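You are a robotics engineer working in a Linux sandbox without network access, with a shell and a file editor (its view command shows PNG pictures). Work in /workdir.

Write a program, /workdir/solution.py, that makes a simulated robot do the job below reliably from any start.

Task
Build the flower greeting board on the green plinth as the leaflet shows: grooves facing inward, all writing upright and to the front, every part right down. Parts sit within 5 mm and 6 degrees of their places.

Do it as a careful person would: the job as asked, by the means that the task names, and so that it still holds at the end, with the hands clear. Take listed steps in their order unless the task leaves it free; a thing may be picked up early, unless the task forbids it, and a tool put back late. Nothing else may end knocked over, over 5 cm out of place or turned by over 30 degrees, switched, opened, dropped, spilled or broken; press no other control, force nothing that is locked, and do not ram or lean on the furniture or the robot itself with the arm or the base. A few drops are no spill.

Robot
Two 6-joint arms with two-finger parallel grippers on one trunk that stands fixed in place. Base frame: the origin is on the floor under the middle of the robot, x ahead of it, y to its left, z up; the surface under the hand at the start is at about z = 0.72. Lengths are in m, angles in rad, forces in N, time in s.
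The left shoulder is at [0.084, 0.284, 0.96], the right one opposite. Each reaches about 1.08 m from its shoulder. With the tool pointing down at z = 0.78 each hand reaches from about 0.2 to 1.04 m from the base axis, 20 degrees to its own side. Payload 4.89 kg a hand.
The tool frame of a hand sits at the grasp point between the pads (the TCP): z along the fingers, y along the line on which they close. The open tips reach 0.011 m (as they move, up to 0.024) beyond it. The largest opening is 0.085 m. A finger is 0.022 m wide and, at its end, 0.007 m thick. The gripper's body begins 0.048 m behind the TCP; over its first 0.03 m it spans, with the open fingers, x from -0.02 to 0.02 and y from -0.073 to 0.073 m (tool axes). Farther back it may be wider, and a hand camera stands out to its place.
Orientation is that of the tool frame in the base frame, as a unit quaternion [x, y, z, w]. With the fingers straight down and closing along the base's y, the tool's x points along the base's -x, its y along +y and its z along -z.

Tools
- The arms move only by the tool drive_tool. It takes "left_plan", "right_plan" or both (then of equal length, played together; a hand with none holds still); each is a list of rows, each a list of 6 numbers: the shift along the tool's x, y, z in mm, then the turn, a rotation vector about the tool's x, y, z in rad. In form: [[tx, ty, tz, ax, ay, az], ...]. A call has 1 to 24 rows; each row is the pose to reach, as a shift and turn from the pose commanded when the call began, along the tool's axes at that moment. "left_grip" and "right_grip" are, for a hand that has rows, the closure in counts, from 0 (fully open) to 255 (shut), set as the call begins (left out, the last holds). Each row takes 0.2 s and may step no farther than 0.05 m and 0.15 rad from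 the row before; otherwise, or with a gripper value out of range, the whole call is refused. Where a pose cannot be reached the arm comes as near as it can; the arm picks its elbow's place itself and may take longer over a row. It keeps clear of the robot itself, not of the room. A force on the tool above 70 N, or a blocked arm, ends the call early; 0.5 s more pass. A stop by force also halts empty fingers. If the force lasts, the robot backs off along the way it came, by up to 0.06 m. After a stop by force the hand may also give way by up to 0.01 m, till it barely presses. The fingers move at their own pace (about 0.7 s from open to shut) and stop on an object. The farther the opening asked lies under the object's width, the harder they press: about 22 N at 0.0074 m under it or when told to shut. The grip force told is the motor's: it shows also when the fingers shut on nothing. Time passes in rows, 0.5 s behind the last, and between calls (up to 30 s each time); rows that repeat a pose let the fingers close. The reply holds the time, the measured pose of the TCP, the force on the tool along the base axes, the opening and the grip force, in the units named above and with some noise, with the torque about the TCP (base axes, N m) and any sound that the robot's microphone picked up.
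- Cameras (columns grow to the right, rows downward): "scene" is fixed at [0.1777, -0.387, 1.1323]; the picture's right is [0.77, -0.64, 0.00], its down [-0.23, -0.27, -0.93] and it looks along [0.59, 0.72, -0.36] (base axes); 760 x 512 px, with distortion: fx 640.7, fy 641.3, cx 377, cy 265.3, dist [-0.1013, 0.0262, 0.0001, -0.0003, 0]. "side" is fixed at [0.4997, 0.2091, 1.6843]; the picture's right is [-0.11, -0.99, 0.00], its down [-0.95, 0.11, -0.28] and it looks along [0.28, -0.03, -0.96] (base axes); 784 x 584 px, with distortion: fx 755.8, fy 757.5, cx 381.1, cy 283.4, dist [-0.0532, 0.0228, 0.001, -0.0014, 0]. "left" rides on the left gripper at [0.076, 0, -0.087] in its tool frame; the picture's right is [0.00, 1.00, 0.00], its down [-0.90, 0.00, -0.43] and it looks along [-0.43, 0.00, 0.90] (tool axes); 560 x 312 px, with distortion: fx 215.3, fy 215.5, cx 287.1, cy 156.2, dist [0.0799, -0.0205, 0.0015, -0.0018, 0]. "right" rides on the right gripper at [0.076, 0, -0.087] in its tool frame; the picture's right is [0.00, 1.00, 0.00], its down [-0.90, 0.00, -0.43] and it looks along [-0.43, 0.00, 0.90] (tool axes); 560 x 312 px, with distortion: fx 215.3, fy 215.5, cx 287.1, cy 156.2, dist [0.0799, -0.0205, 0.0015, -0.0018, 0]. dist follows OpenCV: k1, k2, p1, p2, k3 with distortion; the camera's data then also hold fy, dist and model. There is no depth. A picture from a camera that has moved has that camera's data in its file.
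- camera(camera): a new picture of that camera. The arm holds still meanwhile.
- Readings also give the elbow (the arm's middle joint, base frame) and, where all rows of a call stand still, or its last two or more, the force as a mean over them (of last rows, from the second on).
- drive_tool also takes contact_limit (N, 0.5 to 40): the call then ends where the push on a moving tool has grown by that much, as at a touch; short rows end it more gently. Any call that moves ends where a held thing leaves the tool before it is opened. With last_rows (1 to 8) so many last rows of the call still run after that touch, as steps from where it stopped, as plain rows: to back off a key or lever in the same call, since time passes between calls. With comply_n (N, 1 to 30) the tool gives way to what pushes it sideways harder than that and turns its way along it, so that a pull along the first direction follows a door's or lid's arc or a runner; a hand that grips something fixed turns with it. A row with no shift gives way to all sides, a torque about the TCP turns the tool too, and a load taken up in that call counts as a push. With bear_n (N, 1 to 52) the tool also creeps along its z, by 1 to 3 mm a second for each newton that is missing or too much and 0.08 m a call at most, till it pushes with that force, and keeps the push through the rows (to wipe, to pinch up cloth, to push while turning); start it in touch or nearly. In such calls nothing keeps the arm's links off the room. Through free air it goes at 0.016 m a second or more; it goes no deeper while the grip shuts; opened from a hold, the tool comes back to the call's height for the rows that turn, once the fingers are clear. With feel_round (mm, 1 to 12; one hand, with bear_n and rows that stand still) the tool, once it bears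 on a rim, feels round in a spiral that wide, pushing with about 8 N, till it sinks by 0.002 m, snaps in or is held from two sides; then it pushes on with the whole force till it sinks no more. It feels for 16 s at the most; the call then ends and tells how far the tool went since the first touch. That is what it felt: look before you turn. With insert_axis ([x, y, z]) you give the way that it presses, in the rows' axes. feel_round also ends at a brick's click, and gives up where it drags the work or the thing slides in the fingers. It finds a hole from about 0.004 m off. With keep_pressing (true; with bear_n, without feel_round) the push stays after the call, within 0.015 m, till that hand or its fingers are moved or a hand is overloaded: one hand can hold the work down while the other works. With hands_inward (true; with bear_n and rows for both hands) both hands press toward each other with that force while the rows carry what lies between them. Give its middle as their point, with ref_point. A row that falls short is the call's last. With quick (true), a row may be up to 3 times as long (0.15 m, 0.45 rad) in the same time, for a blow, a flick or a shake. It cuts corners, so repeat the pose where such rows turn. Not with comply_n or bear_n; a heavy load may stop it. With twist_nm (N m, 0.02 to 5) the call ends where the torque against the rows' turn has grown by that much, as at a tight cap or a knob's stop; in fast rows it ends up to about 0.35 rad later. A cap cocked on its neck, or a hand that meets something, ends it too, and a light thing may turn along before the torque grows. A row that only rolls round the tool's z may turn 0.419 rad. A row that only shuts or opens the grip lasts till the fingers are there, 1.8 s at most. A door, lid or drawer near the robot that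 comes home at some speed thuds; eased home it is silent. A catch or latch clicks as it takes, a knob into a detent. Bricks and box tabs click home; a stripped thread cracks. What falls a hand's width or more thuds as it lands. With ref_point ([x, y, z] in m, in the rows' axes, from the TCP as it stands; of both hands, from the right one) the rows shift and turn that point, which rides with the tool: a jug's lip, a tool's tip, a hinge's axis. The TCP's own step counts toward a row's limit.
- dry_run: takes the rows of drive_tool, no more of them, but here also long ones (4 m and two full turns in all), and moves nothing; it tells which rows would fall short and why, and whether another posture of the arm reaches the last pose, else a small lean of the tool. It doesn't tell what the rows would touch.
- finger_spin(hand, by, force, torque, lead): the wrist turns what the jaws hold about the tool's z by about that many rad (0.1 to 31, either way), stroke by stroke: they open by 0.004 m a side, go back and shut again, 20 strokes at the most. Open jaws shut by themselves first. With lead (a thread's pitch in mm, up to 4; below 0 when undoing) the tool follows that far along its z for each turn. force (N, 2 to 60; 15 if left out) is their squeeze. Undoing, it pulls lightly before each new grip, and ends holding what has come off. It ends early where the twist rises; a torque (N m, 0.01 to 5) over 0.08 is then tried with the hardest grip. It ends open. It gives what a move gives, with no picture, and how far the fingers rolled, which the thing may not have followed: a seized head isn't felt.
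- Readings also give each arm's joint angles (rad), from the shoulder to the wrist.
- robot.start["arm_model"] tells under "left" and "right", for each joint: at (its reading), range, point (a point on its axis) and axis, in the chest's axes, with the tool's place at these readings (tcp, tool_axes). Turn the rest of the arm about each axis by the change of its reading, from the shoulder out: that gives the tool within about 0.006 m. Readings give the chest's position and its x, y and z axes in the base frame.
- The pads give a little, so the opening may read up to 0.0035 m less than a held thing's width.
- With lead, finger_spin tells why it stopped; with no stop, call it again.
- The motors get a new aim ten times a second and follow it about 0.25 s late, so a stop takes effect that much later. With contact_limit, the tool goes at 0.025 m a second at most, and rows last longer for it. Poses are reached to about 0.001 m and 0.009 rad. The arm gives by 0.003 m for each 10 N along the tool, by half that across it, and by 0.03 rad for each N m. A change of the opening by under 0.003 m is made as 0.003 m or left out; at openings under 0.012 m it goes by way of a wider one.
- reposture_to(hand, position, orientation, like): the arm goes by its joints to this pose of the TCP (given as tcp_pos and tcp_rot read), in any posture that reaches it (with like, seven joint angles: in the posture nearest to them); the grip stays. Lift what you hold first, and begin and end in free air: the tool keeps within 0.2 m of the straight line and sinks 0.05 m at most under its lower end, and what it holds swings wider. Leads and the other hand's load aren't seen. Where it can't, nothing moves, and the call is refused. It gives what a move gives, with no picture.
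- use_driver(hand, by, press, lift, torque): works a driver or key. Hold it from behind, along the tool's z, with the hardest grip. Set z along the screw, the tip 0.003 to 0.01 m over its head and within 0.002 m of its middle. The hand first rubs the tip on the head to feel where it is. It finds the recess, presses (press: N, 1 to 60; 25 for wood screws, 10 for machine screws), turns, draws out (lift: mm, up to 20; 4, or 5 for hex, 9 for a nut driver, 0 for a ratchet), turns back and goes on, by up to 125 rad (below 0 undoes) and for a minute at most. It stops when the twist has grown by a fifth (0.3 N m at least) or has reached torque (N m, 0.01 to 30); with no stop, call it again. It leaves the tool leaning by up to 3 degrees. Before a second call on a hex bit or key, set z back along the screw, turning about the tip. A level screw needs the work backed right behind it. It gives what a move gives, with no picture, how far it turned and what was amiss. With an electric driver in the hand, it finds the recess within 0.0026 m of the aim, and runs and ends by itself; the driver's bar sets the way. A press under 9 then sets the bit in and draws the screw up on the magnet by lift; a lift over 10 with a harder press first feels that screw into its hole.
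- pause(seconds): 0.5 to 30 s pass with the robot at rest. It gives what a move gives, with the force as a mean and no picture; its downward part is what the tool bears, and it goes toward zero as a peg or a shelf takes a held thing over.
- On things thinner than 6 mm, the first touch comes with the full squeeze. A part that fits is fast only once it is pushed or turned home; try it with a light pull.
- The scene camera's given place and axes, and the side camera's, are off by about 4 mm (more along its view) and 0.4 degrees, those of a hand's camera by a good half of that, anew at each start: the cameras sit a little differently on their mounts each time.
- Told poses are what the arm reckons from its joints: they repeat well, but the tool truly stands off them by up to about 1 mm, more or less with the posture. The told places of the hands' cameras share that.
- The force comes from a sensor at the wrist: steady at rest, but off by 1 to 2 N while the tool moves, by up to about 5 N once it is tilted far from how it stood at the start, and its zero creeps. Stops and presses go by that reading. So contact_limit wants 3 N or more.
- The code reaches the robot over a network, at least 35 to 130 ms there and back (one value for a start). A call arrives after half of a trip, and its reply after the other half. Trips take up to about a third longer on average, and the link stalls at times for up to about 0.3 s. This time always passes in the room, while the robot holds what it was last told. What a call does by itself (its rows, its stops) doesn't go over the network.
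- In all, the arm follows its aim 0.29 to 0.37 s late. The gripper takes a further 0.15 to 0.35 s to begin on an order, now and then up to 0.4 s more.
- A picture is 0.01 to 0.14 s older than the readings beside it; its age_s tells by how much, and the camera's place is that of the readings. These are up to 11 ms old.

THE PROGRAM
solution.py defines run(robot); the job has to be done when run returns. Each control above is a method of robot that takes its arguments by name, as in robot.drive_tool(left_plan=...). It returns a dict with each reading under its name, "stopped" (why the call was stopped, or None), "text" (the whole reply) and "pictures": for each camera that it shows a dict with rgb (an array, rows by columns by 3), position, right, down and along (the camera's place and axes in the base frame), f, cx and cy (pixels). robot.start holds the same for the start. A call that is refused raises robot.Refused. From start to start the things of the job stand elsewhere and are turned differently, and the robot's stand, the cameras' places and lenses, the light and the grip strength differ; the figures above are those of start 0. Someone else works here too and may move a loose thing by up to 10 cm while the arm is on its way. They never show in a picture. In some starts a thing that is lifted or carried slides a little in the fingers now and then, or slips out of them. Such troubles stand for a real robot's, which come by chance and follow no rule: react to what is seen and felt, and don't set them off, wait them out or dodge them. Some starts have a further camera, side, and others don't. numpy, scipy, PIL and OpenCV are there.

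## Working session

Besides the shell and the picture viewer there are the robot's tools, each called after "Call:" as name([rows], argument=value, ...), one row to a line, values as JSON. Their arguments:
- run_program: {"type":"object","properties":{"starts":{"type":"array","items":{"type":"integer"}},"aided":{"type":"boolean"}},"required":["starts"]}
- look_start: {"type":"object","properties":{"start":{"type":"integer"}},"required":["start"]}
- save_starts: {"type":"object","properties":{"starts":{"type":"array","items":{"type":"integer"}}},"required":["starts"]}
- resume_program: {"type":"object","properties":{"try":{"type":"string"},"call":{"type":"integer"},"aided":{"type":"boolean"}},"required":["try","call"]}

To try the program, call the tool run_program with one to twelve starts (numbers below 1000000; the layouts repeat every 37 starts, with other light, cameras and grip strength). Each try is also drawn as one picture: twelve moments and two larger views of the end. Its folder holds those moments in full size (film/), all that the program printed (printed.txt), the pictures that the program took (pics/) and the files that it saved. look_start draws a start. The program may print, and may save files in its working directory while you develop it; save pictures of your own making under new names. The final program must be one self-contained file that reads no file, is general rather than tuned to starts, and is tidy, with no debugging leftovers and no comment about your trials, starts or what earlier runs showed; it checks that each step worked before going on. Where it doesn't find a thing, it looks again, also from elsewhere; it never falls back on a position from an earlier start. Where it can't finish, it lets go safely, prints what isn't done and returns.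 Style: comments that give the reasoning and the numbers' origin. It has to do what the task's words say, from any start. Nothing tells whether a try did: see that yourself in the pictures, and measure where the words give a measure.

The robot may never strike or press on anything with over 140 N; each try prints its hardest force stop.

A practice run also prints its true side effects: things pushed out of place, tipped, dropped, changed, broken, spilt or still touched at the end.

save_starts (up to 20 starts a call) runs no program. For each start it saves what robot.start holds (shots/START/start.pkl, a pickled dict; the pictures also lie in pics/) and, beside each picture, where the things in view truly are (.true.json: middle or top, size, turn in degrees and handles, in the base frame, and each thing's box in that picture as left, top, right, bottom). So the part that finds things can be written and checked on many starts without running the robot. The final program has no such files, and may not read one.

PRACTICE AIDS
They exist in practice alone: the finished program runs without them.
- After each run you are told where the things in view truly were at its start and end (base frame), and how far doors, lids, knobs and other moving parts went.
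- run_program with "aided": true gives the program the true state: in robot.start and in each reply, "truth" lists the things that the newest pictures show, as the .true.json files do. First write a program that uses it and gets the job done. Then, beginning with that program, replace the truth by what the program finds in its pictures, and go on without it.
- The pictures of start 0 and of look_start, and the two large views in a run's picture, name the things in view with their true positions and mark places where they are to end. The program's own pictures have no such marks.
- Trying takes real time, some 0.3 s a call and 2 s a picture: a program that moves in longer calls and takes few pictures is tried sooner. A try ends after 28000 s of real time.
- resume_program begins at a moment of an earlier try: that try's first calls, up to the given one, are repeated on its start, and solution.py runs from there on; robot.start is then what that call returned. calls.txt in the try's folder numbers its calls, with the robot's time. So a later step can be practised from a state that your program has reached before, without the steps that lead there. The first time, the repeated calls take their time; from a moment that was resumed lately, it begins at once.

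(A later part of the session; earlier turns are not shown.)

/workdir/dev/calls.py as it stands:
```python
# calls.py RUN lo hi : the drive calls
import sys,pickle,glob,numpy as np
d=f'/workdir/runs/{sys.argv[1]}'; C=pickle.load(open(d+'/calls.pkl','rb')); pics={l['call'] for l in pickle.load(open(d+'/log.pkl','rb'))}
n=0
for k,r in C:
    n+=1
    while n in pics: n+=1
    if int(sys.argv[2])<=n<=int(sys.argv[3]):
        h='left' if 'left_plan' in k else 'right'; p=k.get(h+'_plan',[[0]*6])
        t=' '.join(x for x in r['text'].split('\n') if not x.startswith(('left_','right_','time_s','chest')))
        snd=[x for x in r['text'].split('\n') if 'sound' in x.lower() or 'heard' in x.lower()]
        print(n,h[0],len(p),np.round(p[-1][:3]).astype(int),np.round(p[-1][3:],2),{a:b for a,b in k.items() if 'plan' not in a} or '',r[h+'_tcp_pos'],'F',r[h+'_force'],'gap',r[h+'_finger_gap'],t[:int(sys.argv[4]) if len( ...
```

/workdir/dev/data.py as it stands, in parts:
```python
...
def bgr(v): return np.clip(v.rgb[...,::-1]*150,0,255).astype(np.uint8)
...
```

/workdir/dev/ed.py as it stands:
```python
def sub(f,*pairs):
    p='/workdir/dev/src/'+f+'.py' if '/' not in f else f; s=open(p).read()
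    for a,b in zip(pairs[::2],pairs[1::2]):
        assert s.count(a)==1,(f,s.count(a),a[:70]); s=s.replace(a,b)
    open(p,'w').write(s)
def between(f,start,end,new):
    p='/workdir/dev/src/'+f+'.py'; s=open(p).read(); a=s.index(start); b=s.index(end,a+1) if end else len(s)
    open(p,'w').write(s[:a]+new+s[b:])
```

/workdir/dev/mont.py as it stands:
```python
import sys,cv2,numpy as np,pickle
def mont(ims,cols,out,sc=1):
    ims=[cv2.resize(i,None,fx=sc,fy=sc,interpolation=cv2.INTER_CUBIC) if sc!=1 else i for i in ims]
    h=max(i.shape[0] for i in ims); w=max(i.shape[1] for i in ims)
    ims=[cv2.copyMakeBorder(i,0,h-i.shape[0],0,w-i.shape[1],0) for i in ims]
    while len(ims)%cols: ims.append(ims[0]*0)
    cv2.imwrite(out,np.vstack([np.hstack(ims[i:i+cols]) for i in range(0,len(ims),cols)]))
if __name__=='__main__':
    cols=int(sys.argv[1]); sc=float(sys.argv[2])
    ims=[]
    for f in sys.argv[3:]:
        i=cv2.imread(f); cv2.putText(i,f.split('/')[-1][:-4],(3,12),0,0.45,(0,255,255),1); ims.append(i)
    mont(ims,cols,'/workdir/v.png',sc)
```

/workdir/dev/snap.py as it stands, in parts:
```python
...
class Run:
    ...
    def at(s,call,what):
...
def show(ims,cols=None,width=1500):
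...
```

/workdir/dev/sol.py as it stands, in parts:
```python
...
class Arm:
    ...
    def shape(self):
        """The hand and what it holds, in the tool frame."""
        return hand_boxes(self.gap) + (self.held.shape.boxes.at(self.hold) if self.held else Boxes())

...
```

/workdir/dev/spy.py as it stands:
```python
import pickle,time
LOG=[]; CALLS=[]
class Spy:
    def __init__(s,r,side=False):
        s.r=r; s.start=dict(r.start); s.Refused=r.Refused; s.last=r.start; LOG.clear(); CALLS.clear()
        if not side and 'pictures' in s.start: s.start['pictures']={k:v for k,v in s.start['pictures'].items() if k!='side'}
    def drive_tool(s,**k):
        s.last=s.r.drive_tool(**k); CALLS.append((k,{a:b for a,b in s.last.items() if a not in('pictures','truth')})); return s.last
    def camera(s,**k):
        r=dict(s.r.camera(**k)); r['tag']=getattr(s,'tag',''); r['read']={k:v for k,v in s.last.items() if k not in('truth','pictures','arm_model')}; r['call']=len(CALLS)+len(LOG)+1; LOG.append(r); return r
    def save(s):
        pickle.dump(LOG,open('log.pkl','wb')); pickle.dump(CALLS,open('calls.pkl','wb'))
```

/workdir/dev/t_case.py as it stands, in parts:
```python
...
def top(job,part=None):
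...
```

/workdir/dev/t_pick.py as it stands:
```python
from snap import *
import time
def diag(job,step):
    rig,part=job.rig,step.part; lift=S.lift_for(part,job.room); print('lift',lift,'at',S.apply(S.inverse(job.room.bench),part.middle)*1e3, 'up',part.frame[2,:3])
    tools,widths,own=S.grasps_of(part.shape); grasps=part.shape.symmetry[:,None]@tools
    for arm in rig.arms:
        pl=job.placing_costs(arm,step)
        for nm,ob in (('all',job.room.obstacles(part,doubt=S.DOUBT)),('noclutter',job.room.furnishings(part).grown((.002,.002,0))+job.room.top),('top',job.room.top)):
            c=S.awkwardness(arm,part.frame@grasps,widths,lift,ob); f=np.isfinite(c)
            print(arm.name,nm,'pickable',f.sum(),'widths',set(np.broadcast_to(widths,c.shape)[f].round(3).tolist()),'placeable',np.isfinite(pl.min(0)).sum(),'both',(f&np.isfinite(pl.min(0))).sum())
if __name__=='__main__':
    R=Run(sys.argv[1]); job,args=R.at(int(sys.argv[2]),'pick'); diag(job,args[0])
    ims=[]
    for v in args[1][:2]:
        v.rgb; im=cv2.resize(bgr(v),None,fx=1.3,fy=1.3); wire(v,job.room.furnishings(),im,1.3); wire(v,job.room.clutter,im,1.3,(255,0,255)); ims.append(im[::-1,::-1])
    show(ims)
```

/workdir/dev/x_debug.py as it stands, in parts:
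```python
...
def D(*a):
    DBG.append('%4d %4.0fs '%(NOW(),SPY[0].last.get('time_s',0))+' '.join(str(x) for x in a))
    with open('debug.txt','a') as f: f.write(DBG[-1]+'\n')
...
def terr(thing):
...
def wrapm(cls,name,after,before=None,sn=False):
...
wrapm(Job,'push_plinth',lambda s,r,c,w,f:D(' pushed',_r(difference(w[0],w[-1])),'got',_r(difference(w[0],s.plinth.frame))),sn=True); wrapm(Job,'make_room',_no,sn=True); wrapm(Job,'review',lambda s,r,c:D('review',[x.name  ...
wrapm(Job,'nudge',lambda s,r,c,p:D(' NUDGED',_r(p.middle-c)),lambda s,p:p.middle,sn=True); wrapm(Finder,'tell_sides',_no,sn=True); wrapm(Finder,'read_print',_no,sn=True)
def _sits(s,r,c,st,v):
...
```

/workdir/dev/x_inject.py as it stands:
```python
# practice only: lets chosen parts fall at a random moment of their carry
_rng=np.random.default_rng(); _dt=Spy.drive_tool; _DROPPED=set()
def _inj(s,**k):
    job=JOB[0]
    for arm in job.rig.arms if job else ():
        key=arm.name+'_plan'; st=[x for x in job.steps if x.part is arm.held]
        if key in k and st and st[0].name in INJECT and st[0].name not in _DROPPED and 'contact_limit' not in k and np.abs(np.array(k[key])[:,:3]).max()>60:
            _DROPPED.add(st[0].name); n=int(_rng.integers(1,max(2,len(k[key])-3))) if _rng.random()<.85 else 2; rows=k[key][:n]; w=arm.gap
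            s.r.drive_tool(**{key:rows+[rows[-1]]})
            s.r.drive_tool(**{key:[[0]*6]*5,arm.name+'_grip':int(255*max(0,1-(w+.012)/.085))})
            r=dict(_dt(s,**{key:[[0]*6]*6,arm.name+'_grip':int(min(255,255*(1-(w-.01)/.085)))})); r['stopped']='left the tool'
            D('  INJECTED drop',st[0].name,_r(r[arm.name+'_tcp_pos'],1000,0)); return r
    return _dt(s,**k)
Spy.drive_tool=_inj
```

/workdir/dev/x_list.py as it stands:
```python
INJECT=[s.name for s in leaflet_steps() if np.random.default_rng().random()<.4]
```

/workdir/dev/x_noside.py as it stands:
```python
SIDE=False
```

```bash
cd /workdir/dev; grep -vE "sides|recognise" ../runs/040_start155/debug.txt | cut -c1-190
```

```text
   0  927s STEP name card
  13  954s  found name card False 3 err[1.4 0.4 0.8] yaw -0.0 tilt 61.9/62
  13  954s  ! NO PICK
  19  984s  NUDGED [-1.0 20.1 0.0]
  19  984s  ! attempt no hand could take the name card where it was
  21  991s STEP name card
  42 1036s  found name card False 3 err[0.1 -0.8 1.1] yaw 179.9 tilt 116.7/62
  42 1036s  ! NO PICK
  48 1065s   felt 4 short [0.5 0.4 0.5] F [0.0, -0.1, 1.8]
  50 1074s  NUDGED [0.7 -69.8 0.0]
  50 1074s  ! attempt no hand could take the name card where it was
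  53 1084s STEP name card
  76 1135s  found name card False 3 err[0.7 0.1 0.9] yaw -179.8 tilt 118.1/62
  83 1165s  closed right gap 64.0 tcp [0 9 15] z [0.00 -0.87 0.50] look 4 ri33/35 sc19/19 ri31/32 le14/16 e47/60 err[0.5 -0.1 0.7] yaw 179.7 tilt 117.7/62
  85 1177s  ! drive the name card slipped out of the right hand
  85 1177s STEP name card
  98 1204s  found name card False 3 err[1.1 0.2 1.4] yaw -0.4 tilt 90.0/90
 106 1227s   felt 4 short [-0.1 -0.5 6.3] F [0.2, 0.7, 1.9]
 108 1231s  closed left gap 64.0 tcp [0 17 20] z [0.00 -1.00 0.00] look 3 ri29/31 sc18/18 ri17/17 le51/53 e69/72 err[1.2 -0.2 1.0] yaw -0.2 tilt 90.8/90
 116 1248s  gauge 0.73 le36/36 ri22/29 ri22/29 e0/0 slid [1 1 2 3 3 5] err[1.4 -0.2 0.9] yaw -0.1 tilt 104.9/104 | pl 0.72 e29/33
 118 1256s  ! drive the name card slipped out of the left hand
 118 1256s STEP name card
 132 1286s  found name card False 3 err[1.8 0.3 0.7] yaw -0.5 tilt 90.0/90
 138 1300s   felt 4 short [0.3 0.8 9.1] F [-0.6, 0.1, 0.4]
 140 1304s  closed right gap 40.0 tcp [0 21 20] z [-0.00 -1.00 0.00] look 3 ri45/54 sc25/25 ri52/52 le20/20 e66/78 err[1.4 0.3 1.2] yaw -0.7 tilt 90.2/90
 147 1319s  gauge 0.52 ri32/35 le12/40 le14/21 e4/17 slid [1 -1 0 -8 -2 -8] err[-0.7 1.4 -0.6] yaw -0.6 tilt 38.3/38 | pl 0.72 e29/33
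 153 1336s  closed left gap 64.0 tcp [0 -7 32] z [0.00 0.38 -0.92] look ri30/35 le12/42 le13/21 le16/16 e3/18 err[1.2 -0.6 -0.6] yaw -0.4 tilt 38.3/38
 155 1341s  handed right -> left
 161 1350s  gauge 0.75 le33/33 ri14/16 e3/4 slid [-1 1 2 13 10 3] err[1.8 1.0 0.3] yaw 0.0 tilt 1.0/0 | pl 0.72 e18/37
 169 1363s  sits name card True 0.78 le33/33 ri25/27 e23/25 [-0.5 0.1 1.3 12.5 -2.0 -1.2] [0.53 -0.00 -0.28 -0.00][0 0]
 169 1363s DONE name card err[1.4 1.2 1.3] yaw 0.1 tilt 0.7/1 cpu 102
 174 1368s  sits crown True 0.81 le130/154 le154/180 sc69/87 e32/42 [-1.1 0.5 1.1 32.5 -2.3 -2.7] None
 174 1368s  sits left posy True 0.72 le25/29 le28/30 e0/0 [-0.4 0.3 -0.2 -6.2 -1.1 -0.2] None
 174 1368s  sits right posy True 0.67 le27/30 le21/26 sc11/16 e0/0 [-0.4 -0.0 0.4 1.4 -2.4 0.4] None
 174 1368s  sits name card True 0.79 le29/29 le26/27 e19/22 [-0.6 0.3 -0.0 10.4 -1.5 -1.0] [0.35 -0.00 -0.16 -0.00][-0 0]
 174 1368s review []
 174 1368s END cpu 102 rss 562
```

```bash
cd /workdir/dev; export PYTHONPATH=.:$PYTHONPATH; python - <<'EOF'
from ed import *
sub('/workdir/dev/x_debug.py',"wrapm(Finder,'read_print',_no,sn=True)","wrapm(Finder,'read_print',lambda s,r,c,t:D(' print',t.shape.name,t.shape.marks.shape,terr(t)),sn=True)")
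EOF
python build.py spy.py x_debug.py x_noside.py x_list.py x_inject.py
```

```text
(no output)
```

Call:
run_program(starts=[158,159,160,161], aided=true)

```text
start 158: the program ran to its end; ended at 2357 s after 1008 calls; force stops 0; side effects: none; picture: runs/041_start158/film.png
truly, at the start (base frame, m): green plinth middle [0.886, -0.212, 0.734], turned -137.0 degrees; red lettered panel middle [0.9, 0.027, 0.759], turned -135.0 degrees; blue lettered panel middle [0.945, -0.019, 0.759], turned -135.0 degrees; gold grooved post middle [0.686, -0.353, 0.812], turned 135.0 degrees; yellow posy middle [0.656, -0.15, 0.748], turned 33.0 degrees; gold grooved post middle [0.629, -0.41, 0.812], turned 135.0 degrees; yellow posy middle [0.756, -0.37, 0.748], turned -13.0 degrees; pink flower crown middle [0.731, -0.185, 0.751], turned -123.0 degrees; white name card middle [0.576, -0.3, 0.745], turned -135.0 degrees; narrow pink petal cup middle [0.533, -0.45, 0.749], turned -135.0 degrees; stem with a brass nut middle [0.591, -0.508, 0.772], turned -135.0 degrees; sleeve with two leaves middle [0.474, -0.509, 0.747], turned -135.0 degrees; wide red petal cup middle [0.528, -0.57, 0.747], turned -135.0 degrees; pale green calyx middle [0.412, -0.571, 0.738], turned -135.0 degrees; cream light bud middle [0.472, -0.627, 0.752], turned -135.0 degrees; white battery with a red end middle [0.301, -0.576, 0.733], turned -135.0 degrees
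truly, at the end (base frame, m): green plinth middle [0.887, -0.212, 0.734], turned -137.0 degrees; red lettered panel middle [0.9, -0.227, 0.781], turned -137.0 degrees; blue lettered panel middle [0.969, -0.059, 0.745], turned -137.0 degrees; gold grooved post middle [0.974, -0.159, 0.812], turned -138.0 degrees; yellow posy middle [0.656, -0.15, 0.748], turned 33.0 degrees; gold grooved post middle [0.827, -0.295, 0.812], turned 43.0 degrees; yellow posy middle [0.756, -0.37, 0.748], turned -13.0 degrees; pink flower crown middle [0.731, -0.185, 0.751], turned -123.0 degrees; white name card middle [0.576, -0.3, 0.745], turned -135.0 degrees; narrow pink petal cup middle [0.533, -0.45, 0.749], turned -135.0 degrees; stem with a brass nut middle [0.591, -0.508, 0.772], turned -135.0 degrees; sleeve with two leaves middle [0.474, -0.509, 0.747], turned -135.0 degrees; wide red petal cup middle [0.528, -0.57, 0.747], turned -135.0 degrees; pale green calyx middle [0.412, -0.571, 0.738], turned -135.0 degrees; cream light bud middle [0.472, -0.627, 0.752], turned -135.0 degrees
the post slipped out of the right hand; trying again
the blue panel slipped out of the right hand; trying again
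no hand could take the blue panel where it was; trying again
no hand could take the blue panel where it was; trying again
no hand could take the blue panel where it was; trying again
no hand could take the blue panel where it was; trying again
no hand could take the blue panel where it was; trying again
no hand could take the blue panel where it was; trying again
no hand could take the blue panel where it was; trying again
no hand could take the blue panel where it was; trying again
no hand could take the blue panel where it was; trying again
no hand could take the blue panel where it was; trying again
no hand could take the blue panel where it was; trying again
no hand could take the blue panel where it was; trying again
no hand could take the blue panel where it was; trying again
no hand could take the blue panel where it was; trying again
no hand could take the blue panel where it was; trying again
no hand could take the blue panel where it was; trying again
no hand could take the blue panel where it was; trying again
no hand could take the blue panel where it was; trying again
no hand could take the blue panel where it was; trying again
Stopped: no hand could take the blue panel where it was.
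Not done: blue panel, crown, left posy, right posy, name card.

start 159: the program ran to its end; ended at 880 s after 422 calls; force stops 0; side effects: none; picture: runs/041_start159/film.png
truly, at the start (base frame, m): green plinth middle [0.817, 0.123, 0.734], turned -84.0 degrees; red lettered panel middle [0.668, 0.355, 0.759], turned -90.0 degrees; blue lettered panel middle [0.732, 0.355, 0.759], turned -90.0 degrees; gold grooved post middle [0.785, -0.065, 0.812], turned -180.0 degrees; yellow posy middle [0.951, -0.039, 0.748], turned 169.0 degrees; gold grooved post middle [0.785, -0.145, 0.812], turned -180.0 degrees; yellow posy middle [0.898, -0.152, 0.748], turned 132.0 degrees; pink flower crown middle [0.675, 0.099, 0.751], turned -77.0 degrees; white name card middle [0.67, -0.105, 0.745], turned -90.0 degrees; narrow pink petal cup middle [0.745, -0.242, 0.749], turned -90.0 degrees; sleeve with two leaves middle [0.745, -0.325, 0.747], turned -90.0 degrees; stem with a brass nut middle [0.827, -0.242, 0.772], turned -90.0 degrees; wide red petal cup middle [0.827, -0.33, 0.747], turned -90.0 degrees; pale green calyx middle [0.745, -0.412, 0.738], turned -90.0 degrees; cream light bud middle [0.827, -0.41, 0.752], turned -90.0 degrees
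truly, at the end (base frame, m): green plinth middle [0.816, 0.123, 0.734], turned -84.0 degrees; red lettered panel middle [0.836, 0.126, 0.781], turned -84.0 degrees; blue lettered panel middle [0.836, 0.126, 0.847], turned -84.0 degrees; gold grooved post middle [0.826, 0.225, 0.812], turned -84.0 degrees; yellow posy middle [0.798, 0.033, 0.756], turned 112.0 degrees; gold grooved post middle [0.846, 0.025, 0.812], turned 96.0 degrees; yellow posy middle [0.78, 0.208, 0.756], turned 179.0 degrees; pink flower crown middle [0.836, 0.125, 0.914], turned 96.0 degrees; white name card middle [0.787, 0.12, 0.758], turned -85.0 degrees; narrow pink petal cup middle [0.745, -0.242, 0.749], turned -90.0 degrees; stem with a brass nut middle [0.827, -0.242, 0.772], turned -90.0 degrees; sleeve with two leaves middle [0.745, -0.325, 0.747], turned -90.0 degrees; wide red petal cup middle [0.827, -0.33, 0.747], turned -90.0 degrees; pale green calyx middle [0.745, -0.412, 0.738], turned -90.0 degrees; cream light bud middle [0.827, -0.41, 0.752], turned -90.0 degrees; white battery with a red end middle [0.67, -0.495, 0.733], turned -90.0 degrees
the post slipped out of the left hand; trying again
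the blue panel slipped out of the left hand; trying again
The board is built.

start 160: the program ran to its end; ended at 1498 s after 657 calls; force stops 0; side effects: none; picture: runs/041_start160/film.png
truly, at the start (base frame, m): green plinth middle [0.762, 0.21, 0.734], turned -87.0 degrees; red lettered panel middle [0.618, 0.405, 0.759], turned -90.0 degrees; blue lettered panel middle [0.682, 0.405, 0.759], turned -90.0 degrees; gold grooved post middle [0.735, -0.015, 0.812], turned -180.0 degrees; yellow posy middle [0.899, -0.017, 0.748], turned 59.0 degrees; gold grooved post middle [0.735, -0.095, 0.812], turned -180.0 degrees; yellow posy middle [0.637, -0.142, 0.748], turned 93.0 degrees; pink flower crown middle [0.635, 0.155, 0.751], turned -99.0 degrees; white name card middle [0.62, -0.055, 0.745], turned -90.0 degrees; narrow pink petal cup middle [0.695, -0.192, 0.749], turned -90.0 degrees; sleeve with two leaves middle [0.695, -0.275, 0.747], turned -90.0 degrees; stem with a brass nut middle [0.777, -0.192, 0.772], turned -90.0 degrees; wide red petal cup middle [0.777, -0.28, 0.747], turned -90.0 degrees; pale green calyx middle [0.695, -0.362, 0.738], turned -90.0 degrees; cream light bud middle [0.777, -0.36, 0.752], turned -90.0 degrees; white battery with a red end middle [0.62, -0.445, 0.733], turned -90.0 degrees
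truly, at the end (base frame, m): green plinth middle [0.762, 0.21, 0.734], turned -87.0 degrees; red lettered panel middle [0.782, 0.21, 0.781], turned -87.0 degrees; blue lettered panel middle [0.782, 0.211, 0.847], turned -87.0 degrees; gold grooved post middle [0.777, 0.311, 0.812], turned -87.0 degrees; yellow posy middle [0.739, 0.12, 0.756], turned -111.0 degrees; gold grooved post middle [0.788, 0.111, 0.812], turned 93.0 degrees; yellow posy middle [0.729, 0.296, 0.756], turned -121.0 degrees; pink flower crown middle [0.782, 0.211, 0.914], turned 93.0 degrees; white name card middle [0.733, 0.209, 0.758], turned -87.0 degrees; narrow pink petal cup middle [0.695, -0.192, 0.749], turned -90.0 degrees; sleeve with two leaves middle [0.695, -0.275, 0.747], turned -90.0 degrees; stem with a brass nut middle [0.777, -0.192, 0.772], turned -90.0 degrees; pale green calyx middle [0.695, -0.362, 0.738], turned -90.0 degrees; wide red petal cup middle [0.777, -0.28, 0.747], turned -90.0 degrees
the post slipped out of the left hand; trying again
the post slipped out of the left hand; trying again
the red panel slipped out of the left hand; trying again
no hand could take the red panel where it was; trying again
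the blue panel slipped out of the left hand; trying again
the posy slipped out of the left hand; trying again
the posy slipped out of the right hand; trying again
The board is built.

start 161: the program ran to its end; ended at 2537 s after 1051 calls; force stops 0; side effects: fb post2 on the floor; picture: runs/041_start161/film.png
truly, at the start (base frame, m): green plinth middle [0.786, 0.159, 0.734], turned -106.0 degrees; red lettered panel middle [0.618, 0.355, 0.759], turned -90.0 degrees; blue lettered panel middle [0.682, 0.355, 0.759], turned -90.0 degrees; gold grooved post middle [0.735, -0.065, 0.812], turned -180.0 degrees; yellow posy middle [0.6, -0.234, 0.748], turned 105.0 degrees; gold grooved post middle [0.735, -0.145, 0.812], turned -180.0 degrees; yellow posy middle [0.927, -0.036, 0.748], turned 139.0 degrees; pink flower crown middle [0.59, 0.112, 0.751], turned -92.0 degrees; white name card middle [0.62, -0.105, 0.745], turned -90.0 degrees; narrow pink petal cup middle [0.695, -0.242, 0.749], turned -90.0 degrees; sleeve with two leaves middle [0.695, -0.325, 0.747], turned -90.0 degrees; stem with a brass nut middle [0.777, -0.242, 0.772], turned -90.0 degrees; pale green calyx middle [0.695, -0.412, 0.738], turned -90.0 degrees; wide red petal cup middle [0.777, -0.33, 0.747], turned -90.0 degrees; cream light bud middle [0.777, -0.41, 0.752], turned -90.0 degrees; white battery with a red end middle [0.62, -0.495, 0.733], turned -90.0 degrees
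truly, at the end (base frame, m): green plinth middle [0.786, 0.159, 0.734], turned -106.0 degrees; red lettered panel middle [0.618, 0.355, 0.759], turned -90.0 degrees; blue lettered panel middle [0.682, 0.355, 0.759], turned -90.0 degrees; gold grooved post middle [0.833, 0.249, 0.812], turned -106.0 degrees; yellow posy middle [0.6, -0.234, 0.748], turned 105.0 degrees; gold grooved post middle [0.279, 0.109, 0.009], turned 16.0 degrees; yellow posy middle [0.927, -0.036, 0.748], turned 139.0 degrees; pink flower crown middle [0.59, 0.112, 0.751], turned -92.0 degrees; white name card middle [0.617, -0.105, 0.745], turned -90.0 degrees; sleeve with two leaves middle [0.695, -0.325, 0.747], turned -90.0 degrees; pale green calyx middle [0.695, -0.412, 0.738], turned -90.0 degrees; cream light bud middle [0.777, -0.41, 0.752], turned -90.0 degrees; wide red petal cup middle [0.777, -0.33, 0.747], turned -90.0 degrees; narrow pink petal cup middle [0.695, -0.242, 0.749], turned -90.0 degrees; stem with a brass nut middle [0.777, -0.242, 0.772], turned -90.0 degrees; round lamp base middle [0.75, -0.54, 0.745], turned -90.0 degrees
the post slipped out of the right hand; trying again
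the post is nowhere to be seen; trying again
the post is nowhere to be seen; trying again
the post is nowhere to be seen; trying again
the post is nowhere to be seen; trying again
no hand could take the post where it was; trying again
the post is nowhere to be seen; trying again
no hand could take the post where it was; trying again
the post is nowhere to be seen; trying again
the post is nowhere to be seen; trying again
the post is nowhere to be seen; trying again
the post is nowhere to be seen; trying again
the post is nowhere to be seen; trying again
the post is nowhere to be seen; trying again
the post is nowhere to be seen; trying again
the post is nowhere to be seen; trying again
no hand could take the post where it was; trying again
no hand could take the post where it was; trying again
the post is nowhere to be seen; trying again
no hand could take the post where it was; trying again
Stopped: no hand could take the post where it was.
Not done: right post, red panel, blue panel, crown, left posy, right posy, name card.
```

```bash
cd /workdir/dev; export PYTHONPATH=.:$PYTHONPATH; grep -E " print " ../runs/041_start1*/debug.txt | cut -c1-150; echo; grep -E "INJ|STEP|closed|found post|NUDG" ../runs/041_start161/debug.txt | head -24 | cut -c1-170; echo; grep -E "INJ|found blue|NUDG|closed" ../runs/041_start158/debug.txt | head -24| cut -c1-150
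```

```text
../runs/041_start158/debug.txt:  67  165s  print red panel (33, 109, 7) err[-0.6 -0.3 0.7] yaw -0.0 tilt 0.2/0
../runs/041_start158/debug.txt:  76  181s  print blue panel (33, 109, 7) err[-0.2 -0.1 0.2] yaw 0.0 tilt 0.1/0
../runs/041_start158/debug.txt:  87  208s  print name card (33, 57, 7) err[-0.5 -0.1 0.6] yaw 0.0 tilt 0.2/0
../runs/041_start159/debug.txt:  63  154s  print red panel (33, 109, 7) err[-1.6 0.3 0.0] yaw -0.1 tilt 0.4/0
../runs/041_start159/debug.txt:  72  173s  print blue panel (33, 109, 7) err[-1.3 0.5 0.4] yaw -0.2 tilt 0.1/0
../runs/041_start159/debug.txt:  80  189s  print name card (33, 57, 7) err[-0.3 -0.6 -0.1] yaw -0.2 tilt 0.5/0
../runs/041_start160/debug.txt:  94  257s  print red panel (33, 109, 7) err[-1.0 -0.7 -0.5] yaw 0.1 tilt 0.7/0
../runs/041_start160/debug.txt: 103  275s  print blue panel (33, 109, 7) err[-0.1 -1.0 0.1] yaw 0.1 tilt 0.1/0
../runs/041_start160/debug.txt: 111  293s  print name card (33, 57, 7) err[-0.3 -0.1 -0.3] yaw 0.0 tilt 0.5/0
../runs/041_start161/debug.txt:  62  157s  print red panel (33, 109, 7) err[-0.6 -1.4 0.8] yaw 0.2 tilt 0.2/0
../runs/041_start161/debug.txt:  71  174s  print blue panel (33, 109, 7) err[-0.8 -1.5 0.2] yaw 0.2 tilt 0.3/0
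../runs/041_start161/debug.txt:  80  197s  print name card (33, 57, 7) err[0.1 -0.1 -0.6] yaw -0.0 tilt 0.1/0

  80  197s STEP left post
  86  210s  found post True 3 err[0.5 0.1 0.7] yaw -1.1 tilt 0.3/0
  94  230s  closed left gap 18.1 tcp [0 0 165] z [0.00 -0.00 -1.00] look /73 ri71/73 sc72/72 ri38/39 le42/48 e0/0 err[0.4 -0.2 0.6] yaw -1.1 tilt 0.3/0
 109  254s STEP right post
 115  269s  found post True 3 err[0.4 0.2 0.8] yaw 0.5 tilt 0.1/0
 122  283s  closed right gap 18.1 tcp [0 0 165] z [0.00 -0.00 -1.00] look /83 ri73/73 ri64/73 sc76/76 ri45/47 e0/0 err[0.4 -0.1 0.4] yaw 0.2 tilt 0.1/0
 124  294s   INJECTED drop right post [715 -116 961]
 127  303s STEP right post
 183  439s STEP right post
 228  551s STEP right post
 283  679s STEP right post
 345  846s STEP right post
 362  893s  found post True 4 err[-3.6 0.8 0.6] yaw 24.1 tilt 0.5/0
 374  936s  NUDGED [-5.1 -29.7 -0.0]
 381  952s STEP right post
 429 1058s STEP right post
 484 1198s  found post False 5 err[98.4 -71.8 -68.8] yaw -93.3 tilt 84.2/0
 484 1198s  NUDGED [0.0 0.0 0.0]
 484 1198s STEP right post
 532 1310s STEP right post
 571 1396s STEP right post
 617 1518s STEP right post
 657 1618s STEP right post
 703 1724s STEP right post

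  74  176s  found blue panel False 3 err[-0.1 -0.2 0.0] yaw 0.0 tilt 0.1/0
 102  244s  closed right gap 18.5 tcp [3 0 165] z [-0.26 0.00 -0.97] look /83 ri72/74 ri83/85 sc49/49 ri68/69 e0/0 err[-0.1 -1.1 0.9] yaw -1.2 tilt 0.
 132  309s  closed right gap 18.2 tcp [0 0 165] z [0.00 -0.00 -1.00] look /83 ri75/83 ri82/83 sc82/83 ri47/48 e0/0 err[-0.4 -0.4 0.8] yaw -0.4 tilt 0.
 134  317s   INJECTED drop right post [629 -410 961]
 158  386s  closed right gap 18.2 tcp [0 0 165] z [0.00 -0.00 -1.00] look /83 ri71/83 ri83/85 sc81/84 ri47/48 e0/0 err[-0.4 -0.6 1.1] yaw -0.9 tilt 0.
 196  460s  closed right gap 5.0 tcp [-26 0 57] z [-0.38 0.00 -0.92] look /65 ri71/71 sc27/27 ri68/69 le5/5 e49/50 err[-0.1 -0.6 0.1] yaw 0.1 tilt 0.0
 228  520s  found blue panel True 3 err[-0.1 0.2 0.6] yaw -0.0 tilt 0.1/0
 236  540s  closed right gap 5.0 tcp [3 0 58] z [-0.26 0.00 -0.97] look /76 le75/75 sc20/25 ri85/85 le0/0 e48/52 err[0.1 0.1 0.7] yaw 0.3 tilt 0.2/0
 238  549s   INJECTED drop blue panel [914 -78 921]
 303  691s  found blue panel True 3 err[-0.3 -0.4 0.6] yaw 0.1 tilt 41.3/42
 316  738s  NUDGED [26.9 14.6 0.0]
 338  786s  found blue panel True 3 err[-0.2 -0.9 0.4] yaw -0.0 tilt 41.9/42
 351  827s  NUDGED [22.5 11.4 0.0]
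 451 1063s  found blue panel False 5 err[14.3 -11.8 -2.4] yaw 0.3 tilt 3.2/44
 459 1084s  NUDGED [0.0 0.0 0.0]
 483 1136s  found blue panel True 5 err[10.4 -9.8 -3.5] yaw 0.4 tilt 13.0/44
 491 1155s  NUDGED [0.0 0.0 0.0]
 517 1214s  found blue panel False 5 err[7.3 -9.6 -4.3] yaw -179.6 tilt 12.1/44
 523 1226s  NUDGED [0.0 0.0 0.0]
 604 1394s  found blue panel True 3 err[-0.3 -0.8 0.9] yaw -0.0 tilt 44.1/44
 617 1438s  NUDGED [16.3 7.6 0.0]
 639 1483s  found blue panel True 3 err[-0.5 0.4 1.0] yaw 0.3 tilt 43.0/44
 647 1504s  NUDGED [0.0 0.0 0.0]
 668 1554s  found blue panel True 3 err[-0.7 0.4 0.7] yaw 0.3 tilt 43.6/44
```

```bash
cd /workdir/dev; export PYTHONPATH=.:$PYTHONPATH; python calls.py 041_start161 119 128 0 | cut -c1-150; python - <<'EOF'
from snap import *
from t_case import top
from t_pick import diag
R=Run('041_start161')
for l in R.L:
    if 122<=l['call']<=140 and l.get('truth'): print(l['call'],[(np.array(t['centre'])*1e3,t.get('tilt')) for t in l['truth'] if 'post' in t['name']])
R=Run('041_start158'); ims=[]
job,args=R.at(303,'pick'); diag(job,args[0]); ims.append(top(job,args[0].part)); print(args[0].part.frame)
for v in args[1][:3]: v.rgb; ims.append(bgr(v)[::-1,::-1])
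show(ims)
EOF
```

```text
121 r 15 [-1  0 50] [-0.   -0.    0.01] {'contact_limit': 6} [0.7355, -0.1452, 0.8911] F [-0.3, -0.6, 1.7] gap 0.0321  
122 r 6 [0 0 0] [0. 0. 0.] {'right_grip': 231} [0.7355, -0.1452, 0.8912] F [-0.3, -0.6, 1.8] gap 0.0181  
123 r 11 [  0   0 -40] [-0.  0. -0.] {'contact_limit': 15} [0.7353, -0.145, 0.9312] F [0.1, -1.2, 1.0] gap 0.0181  
124 r 6 [0 0 0] [0 0 0] {'right_grip': 230} [0.7151, -0.1163, 0.9607] F [-0.1, -0.9, 0.6] gap 0.0084  
125 l 15 [  0   0 -60] [ 0. -0.  0.] {'contact_limit': 5} [0.8326, 0.2494, 0.998] F [0.1, 0.3, -1.3] gap 0.0321  
126 l 6 [0 0 0] [0. 0. 0.] {'left_grip': 0} [0.8326, 0.2494, 0.9978] F [0.0, 0.0, -1.3] gap 0.0853  
127 r 6 [0 0 0] [0. 0. 0.] {'right_grip': 0} [0.7151, -0.1163, 0.9606] F [0.0, -1.0, 0.5] gap 0.0853  
128 r 7 [ 83 -38   8] [-0.1 -0.4 -0.4]  [0.6302, -0.0825, 0.9561] F [-1.0, -0.9, 0.5] gap 0.0853  
129 [(array([833., 249., 812.]), 0), (array([279., 109.,   9.]), 90)]
131 [(array([833., 249., 812.]), 0), (array([279., 109.,   9.]), 90)]
134 [(array([833., 249., 812.]), 0), (array([279., 109.,   9.]), 90)]
136 [(array([833., 249., 812.]), 0), (array([279., 109.,   9.]), 90)]
139 [(array([833., 249., 812.]), 0), (array([279., 109.,   9.]), 90)]
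lift 0.04000000000000001 at [187.15 174.84  26.57] up [-0.   -0.66  0.75]
left all pickable 0 widths set() placeable 0 both 0
left noclutter pickable 0 widths set() placeable 0 both 0
left top pickable 0 widths set() placeable 0 both 0
right all pickable 0 widths set() placeable 156 both 0
right noclutter pickable 0 widths set() placeable 156 both 0
right top pickable 96 widths {0.005} placeable 156 both 43
[[-0.73  0.51  0.45  0.92]
 [-0.68 -0.55 -0.48 -0.08]
 [-0.   -0.66  0.75  0.72]
 [ 0.    0.    0.    1.  ]]
```

View /workdir/v.png

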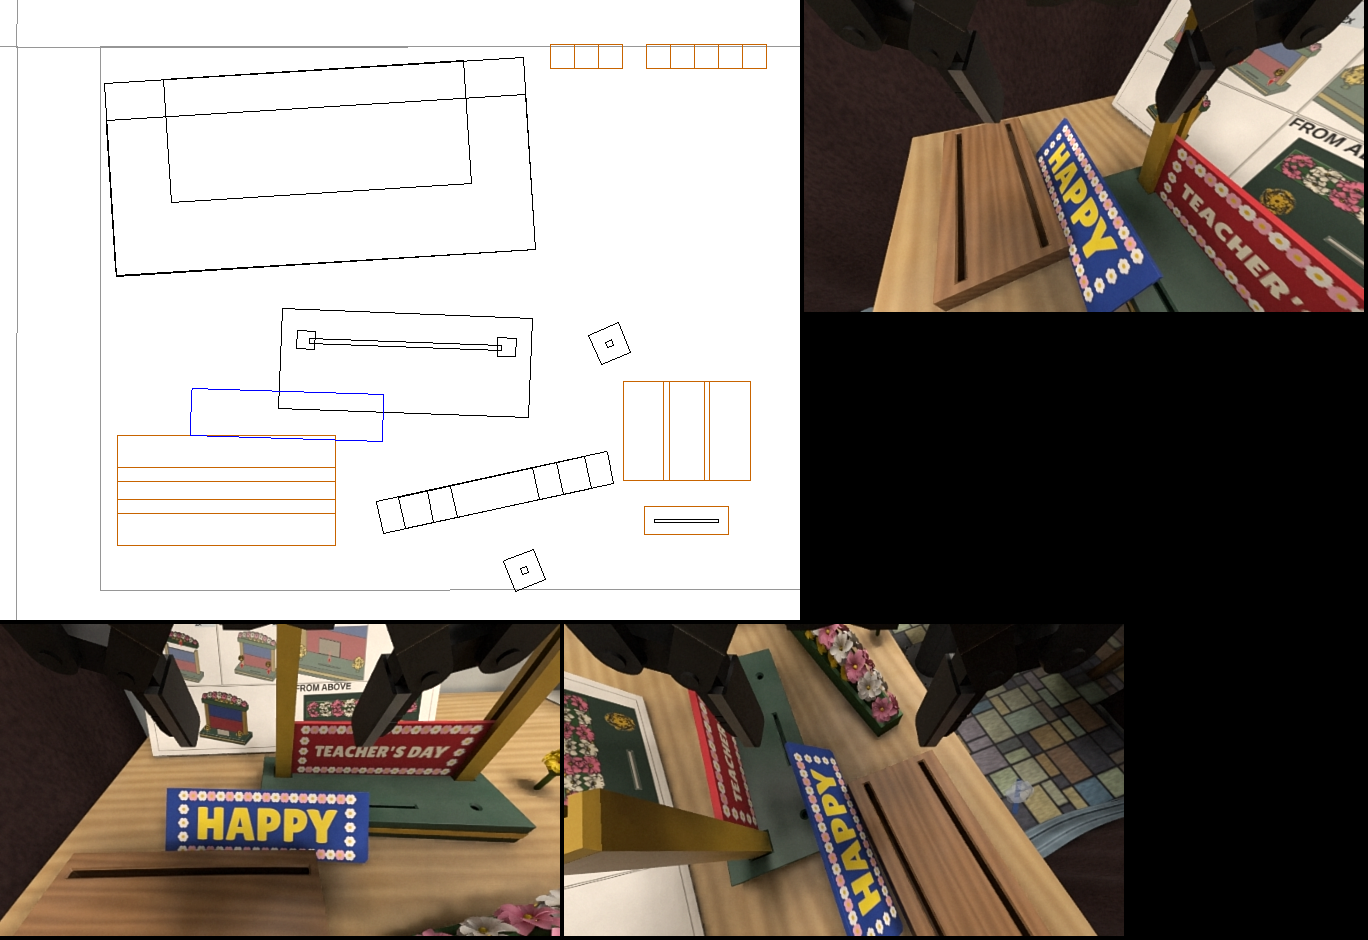

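```bash
cd /workdir/dev; export PYTHONPATH=.:$PYTHONPATH; cat t_sim.py; cat data.py | head -60
```

```text
"""t_sim.py plain STARTS | drop SEED N : the job's logic with perfect sight, on a kinematic robot"""
from t_plan import *
import types,io,contextlib
def stub(job):
    rig=job.rig; log=job.log=[]; no=lambda *a,**k:None
    S.fit=no; job.gauge=job.check_board=job.fit_with_board=job.measure_posts=job.find_plinth=no; job.sits=lambda st,v:np.linalg.norm(st.part.middle-S.apply(job.plinth.frame@st.seat,st.part.shape.middle))<.005
    job.finder.find=lambda t,**k:[]; job.finder.has_moved=lambda *a:False
    def tell(t,v,b): t.sides_known=True
    job.finder.tell_sides=tell
    def look(name):
        arm=[a for a in rig.arms if a.name==name]
        return types.SimpleNamespace(frame=arm[0].tool@S.pose(S.CAMERA_PLACE) if arm else np.eye(4))
    rig.look=look
    def close_on(arm,part,grasp,width):
        tool=part.frame@grasp; rig.drive(arm,[S.drawn_back(tool),tool],.02); rig.grip(arm,width); arm.held=part
        log.append('%s%d/%d'%(arm.name[0],np.degrees(np.arccos(-tool[2,2].clip(-1,1))),width*1e3))
    job.close_on=close_on
    la=rig.look_at
    def look_at(*a,**k):
        r=la(*a,**k)
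        if r is None: log.append('blind')
        return r
    rig.look_at=look_at
    ng=job.nudge
    def nudge(part): f=part.frame; ng(part); log.append('NUDGE%s'%((part.frame-f)[:2,3]*1e3).round())
    job.nudge=nudge
    def set_down(arm): log.append('SETDOWN'); raise RuntimeError
    job.set_down=set_down
def do(job,st):
    t0=time.process_time(); f=io.StringIO()
    try:
        with contextlib.redirect_stdout(f): job.persist(job.attempt,st,tries=8)
        ok=True
    except (S.Trouble,RuntimeError) as t: ok=False
    for a in job.rig.arms: a.held=None
    job.done.append(st); job.seat_built_parts()
    r='>'.join(job.log)+('' if ok else ' FAIL')+(' {%s}'%set(l.split(';')[0] for l in f.getvalue().splitlines()) if f.getvalue() else ''); job.log.clear()
    t=time.process_time()-t0
    return r+('(%.0fs)'%t if t>25 else '')
if __name__=='__main__' and sys.argv[1]=='plain':
  for s in map(int,sys.argv[2:]):
    job=setup(s); stub(job); p=job.plinth.frame; out=[]
    for st in job.steps:
        if st.part in job.room.things: out.append(do(job,st))
        else: job.room.things.append(st.part); job.done.append(st); job.seat_built_parts(); out.append('-')
    if job.plinth.frame is not p: out.append('PUSHED%s'%(S.difference(p,job.plinth.frame)[[1,5]]*[1e3,57.3]).round())
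    print(s,' '.join(out),flush=True)
if __name__=='__main__' and sys.argv[1]=='drop':
  seed=int(sys.argv[2])
  for n in eval(sys.argv[3]):
    rng=np.random.default_rng(seed+n); s=int(rng.integers(37)); k=int(rng.choice(eval(sys.argv[4]) if len(sys.argv)>4 else range(8)))
    with contextlib.redirect_stdout(io.StringIO()): job=setup(s)
    job.room.clutter=S.Boxes.spanning([(765,120,0),(950,250,100)]).at(job.room.bench)
    st=job.steps[k]; part=st.part; stub(job)
    if part not in job.room.things: continue
    if s in(23,29,35): job.make_room(); job.log.clear()
    job.leeway=0; job.make_room=lambda:None
    for d in job.steps[:k]:
        job.done.append(d)
        if d.part not in job.room.things: job.room.things.append(d.part)
    job.seat_built_parts()
    a,b=part.middle,(job.plinth.frame@st.seat)[:3,3]; others=job.room.furnishings(part)+job.room.clutter; sh=part.shape
    for _ in range(2000):
        R=S.turn(S.Z,rng.uniform(-np.pi,np.pi) if sh in(S.POST,S.POSY,S.CARD) else np.arctan2(*part.frame[1::-1,0])+rng.normal(0,.3)+np.pi*rng.integers(2))@sh.rests[rng.integers(2 if sh is S.POSY else 1,min(len(sh.rests),3) if sh is not S.POSY else len(sh.rests))]
        p=a+(b-a)*rng.random()**2+rng.normal(0,.04,3); f=S.pose(p-R@sh.middle,R); f[2,3]=.72-(sh.corners@R[2]).min()
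        if sh.boxes.gaps(f[None],others)[0]>0 and S.apply(S.inverse(job.room.bench),p)[:2].min()>.02: break
    else: continue
    part.frame=f; where=(S.apply(S.inverse(job.room.bench),part.middle)*1e3).round()[:2]; gap=1e3*sh.boxes.gaps(f[None],others)[0]
    r=do(job,st); print(seed+n,s,st.name,where,'gap %.0f'%gap,r.replace('no hand could take the','NT'),flush=True)
import sys,pickle,glob,json; sys.path.insert(0,'/workdir/dev')
import numpy as np, cv2
import sol as S
from mont import mont
from scipy.spatial.transform import Rotation as Rot
def toolof(read,h): return S.pose(read[h+'_tcp_pos'],Rot.from_quat(read[h+'_tcp_rot']).as_matrix())
def mkview(cams,name,pic,read):
    b=S.Boxes()
    for h in S.HANDS:
        g=read[h+'_finger_gap']
        b+=(S.finger_boxes(g) if h==name else S.hand_boxes(g)).grown(0.002).at(toolof(read,h))
    if name not in cams: cams[name]=S.Camera(name)
    return S.View(cams[name],pic,b)
def load(run,n=40):
    L=pickle.load(open(f'/workdir/runs/{run}/log.pkl','rb'))[:n]; cams={}
    for l in L:
        n,p=list(l['pictures'].items())[0]; l['view']=mkview(cams,n,p,l['read'])
    return L,cams
def start(s,cams=None,side=False):
    st=pickle.load(open(f'/workdir/shots/{s}/start.pkl','rb')); cams={} if cams is None else cams
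    return st,[mkview(cams,n,p,st) for n,p in st['pictures'].items() if side or n!='side']
PAL=np.array([(120,140,0),(0,200,60),(0,215,255),(0,0,255),(255,60,0),(255,255,255),(110,110,110),(30,60,90),(255,0,255),(0,90,140),(0,70,70)],float)
def bgr(v): return np.clip(v.rgb[...,::-1]*150,0,255).astype(np.uint8)
def classim(v):
    c=v.colours/255.; c[...,8:]*=0.9; im=(PAL[c.argmax(-1)]*c.max(-1)[...,None]).astype(np.uint8); m=v.robot_ranges<8; im[m]//=3; im[m,0]+=40; return im
SH={'plinth':S.PLINTH,'red lett':S.RED_PANEL,'blue lett':S.BLUE_PANEL,'post':S.POST,'crown':S.CROWN,'posy':S.POSY,'card':S.CARD}
def trueframe(t,shape):
    R=S.turn(S.Z,np.radians(t['yaw'])); return S.pose(np.array(t['centre'])-R@shape.middle,R)
def truths(lists):
    out=[]
    for tr in lists:
        for t in tr:
            for k,sh in SH.items():
                if k in t['name'] and not any(o[0] is sh and np.linalg.norm(np.array(o[1]['centre'])-t['centre'])<0.003 for o in out): out.append((sh,t))
    return out
def draw(v,things,im=None,sc=1,col=None):
    im=cv2.resize(bgr(v),None,fx=sc,fy=sc,interpolation=cv2.INTER_CUBIC) if im is None else im
    for t in things:
        o=S.Outline(t,v,sum((u.boxes for u in things if u is not t),S.Boxes()),3); m,s=o.misses(0.9)
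        for p,q in zip(o.pixels,s): cv2.circle(im,tuple(int(x) for x in ((p+.5)*sc-.5)*16),12,col or((0,255,0) if q>0.15 else (0,0,255)),-1,16,4)
    return im
def err(thing,t):
    d=(thing.middle-t['centre'])*1000; R=thing.frame[:3,:3]; yaw=(np.degrees(np.arctan2(R[1,0],R[0,0]))-t['yaw']+45)%90-45
    return np.round(np.r_[d,yaw,np.degrees(np.arccos(min(1,R[2,2])))],1)
def load0(run):
    L=pickle.load(open(f'/workdir/runs/{run}/log.pkl','rb')); cams={'left':S.Camera('left')}; cams['left'].error=pickle.load(open('/workdir/dev/cal0.pkl','rb')); cams['left'].information*=30
    for l in L:
        n,p=list(l['pictures'].items())[0]
        r=l.get('read') or dict(left_tcp_pos=l['cmd'][0],left_tcp_rot=Rot.from_matrix(l['cmd'][1]).as_quat(),left_finger_gap=.085,right_tcp_pos=[0,-1,2],right_tcp_rot=[0,1,0,0],right_finger_gap=.085)
        l['view']=mkview(cams,n,p,r)
    return L,cams
def rectv(v,F,xs,ys,z=0):
    X,Y=np.meshgrid(xs,ys); P=S.apply(F,np.stack([X,Y,0*X+z],-1)); uv,ok=v.project(P); uv=uv.astype(np.float32)
    return cv2.remap(bgr(v),uv[...,0],uv[...,1],cv2.INTER_CUBIC)
def wire(v,boxes,im,sc,col=(0,255,255)):
    import itertools
    for f,h in zip(boxes.frames,boxes.halves):
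        for ax in range(3):
            for a,b in itertools.product((-1,1),repeat=2):
                p=np.zeros((12,3)); p[:,ax]=np.linspace(-1,1,12); p[:,(ax+1)%3]=a; p[:,(ax+2)%3]=b
```

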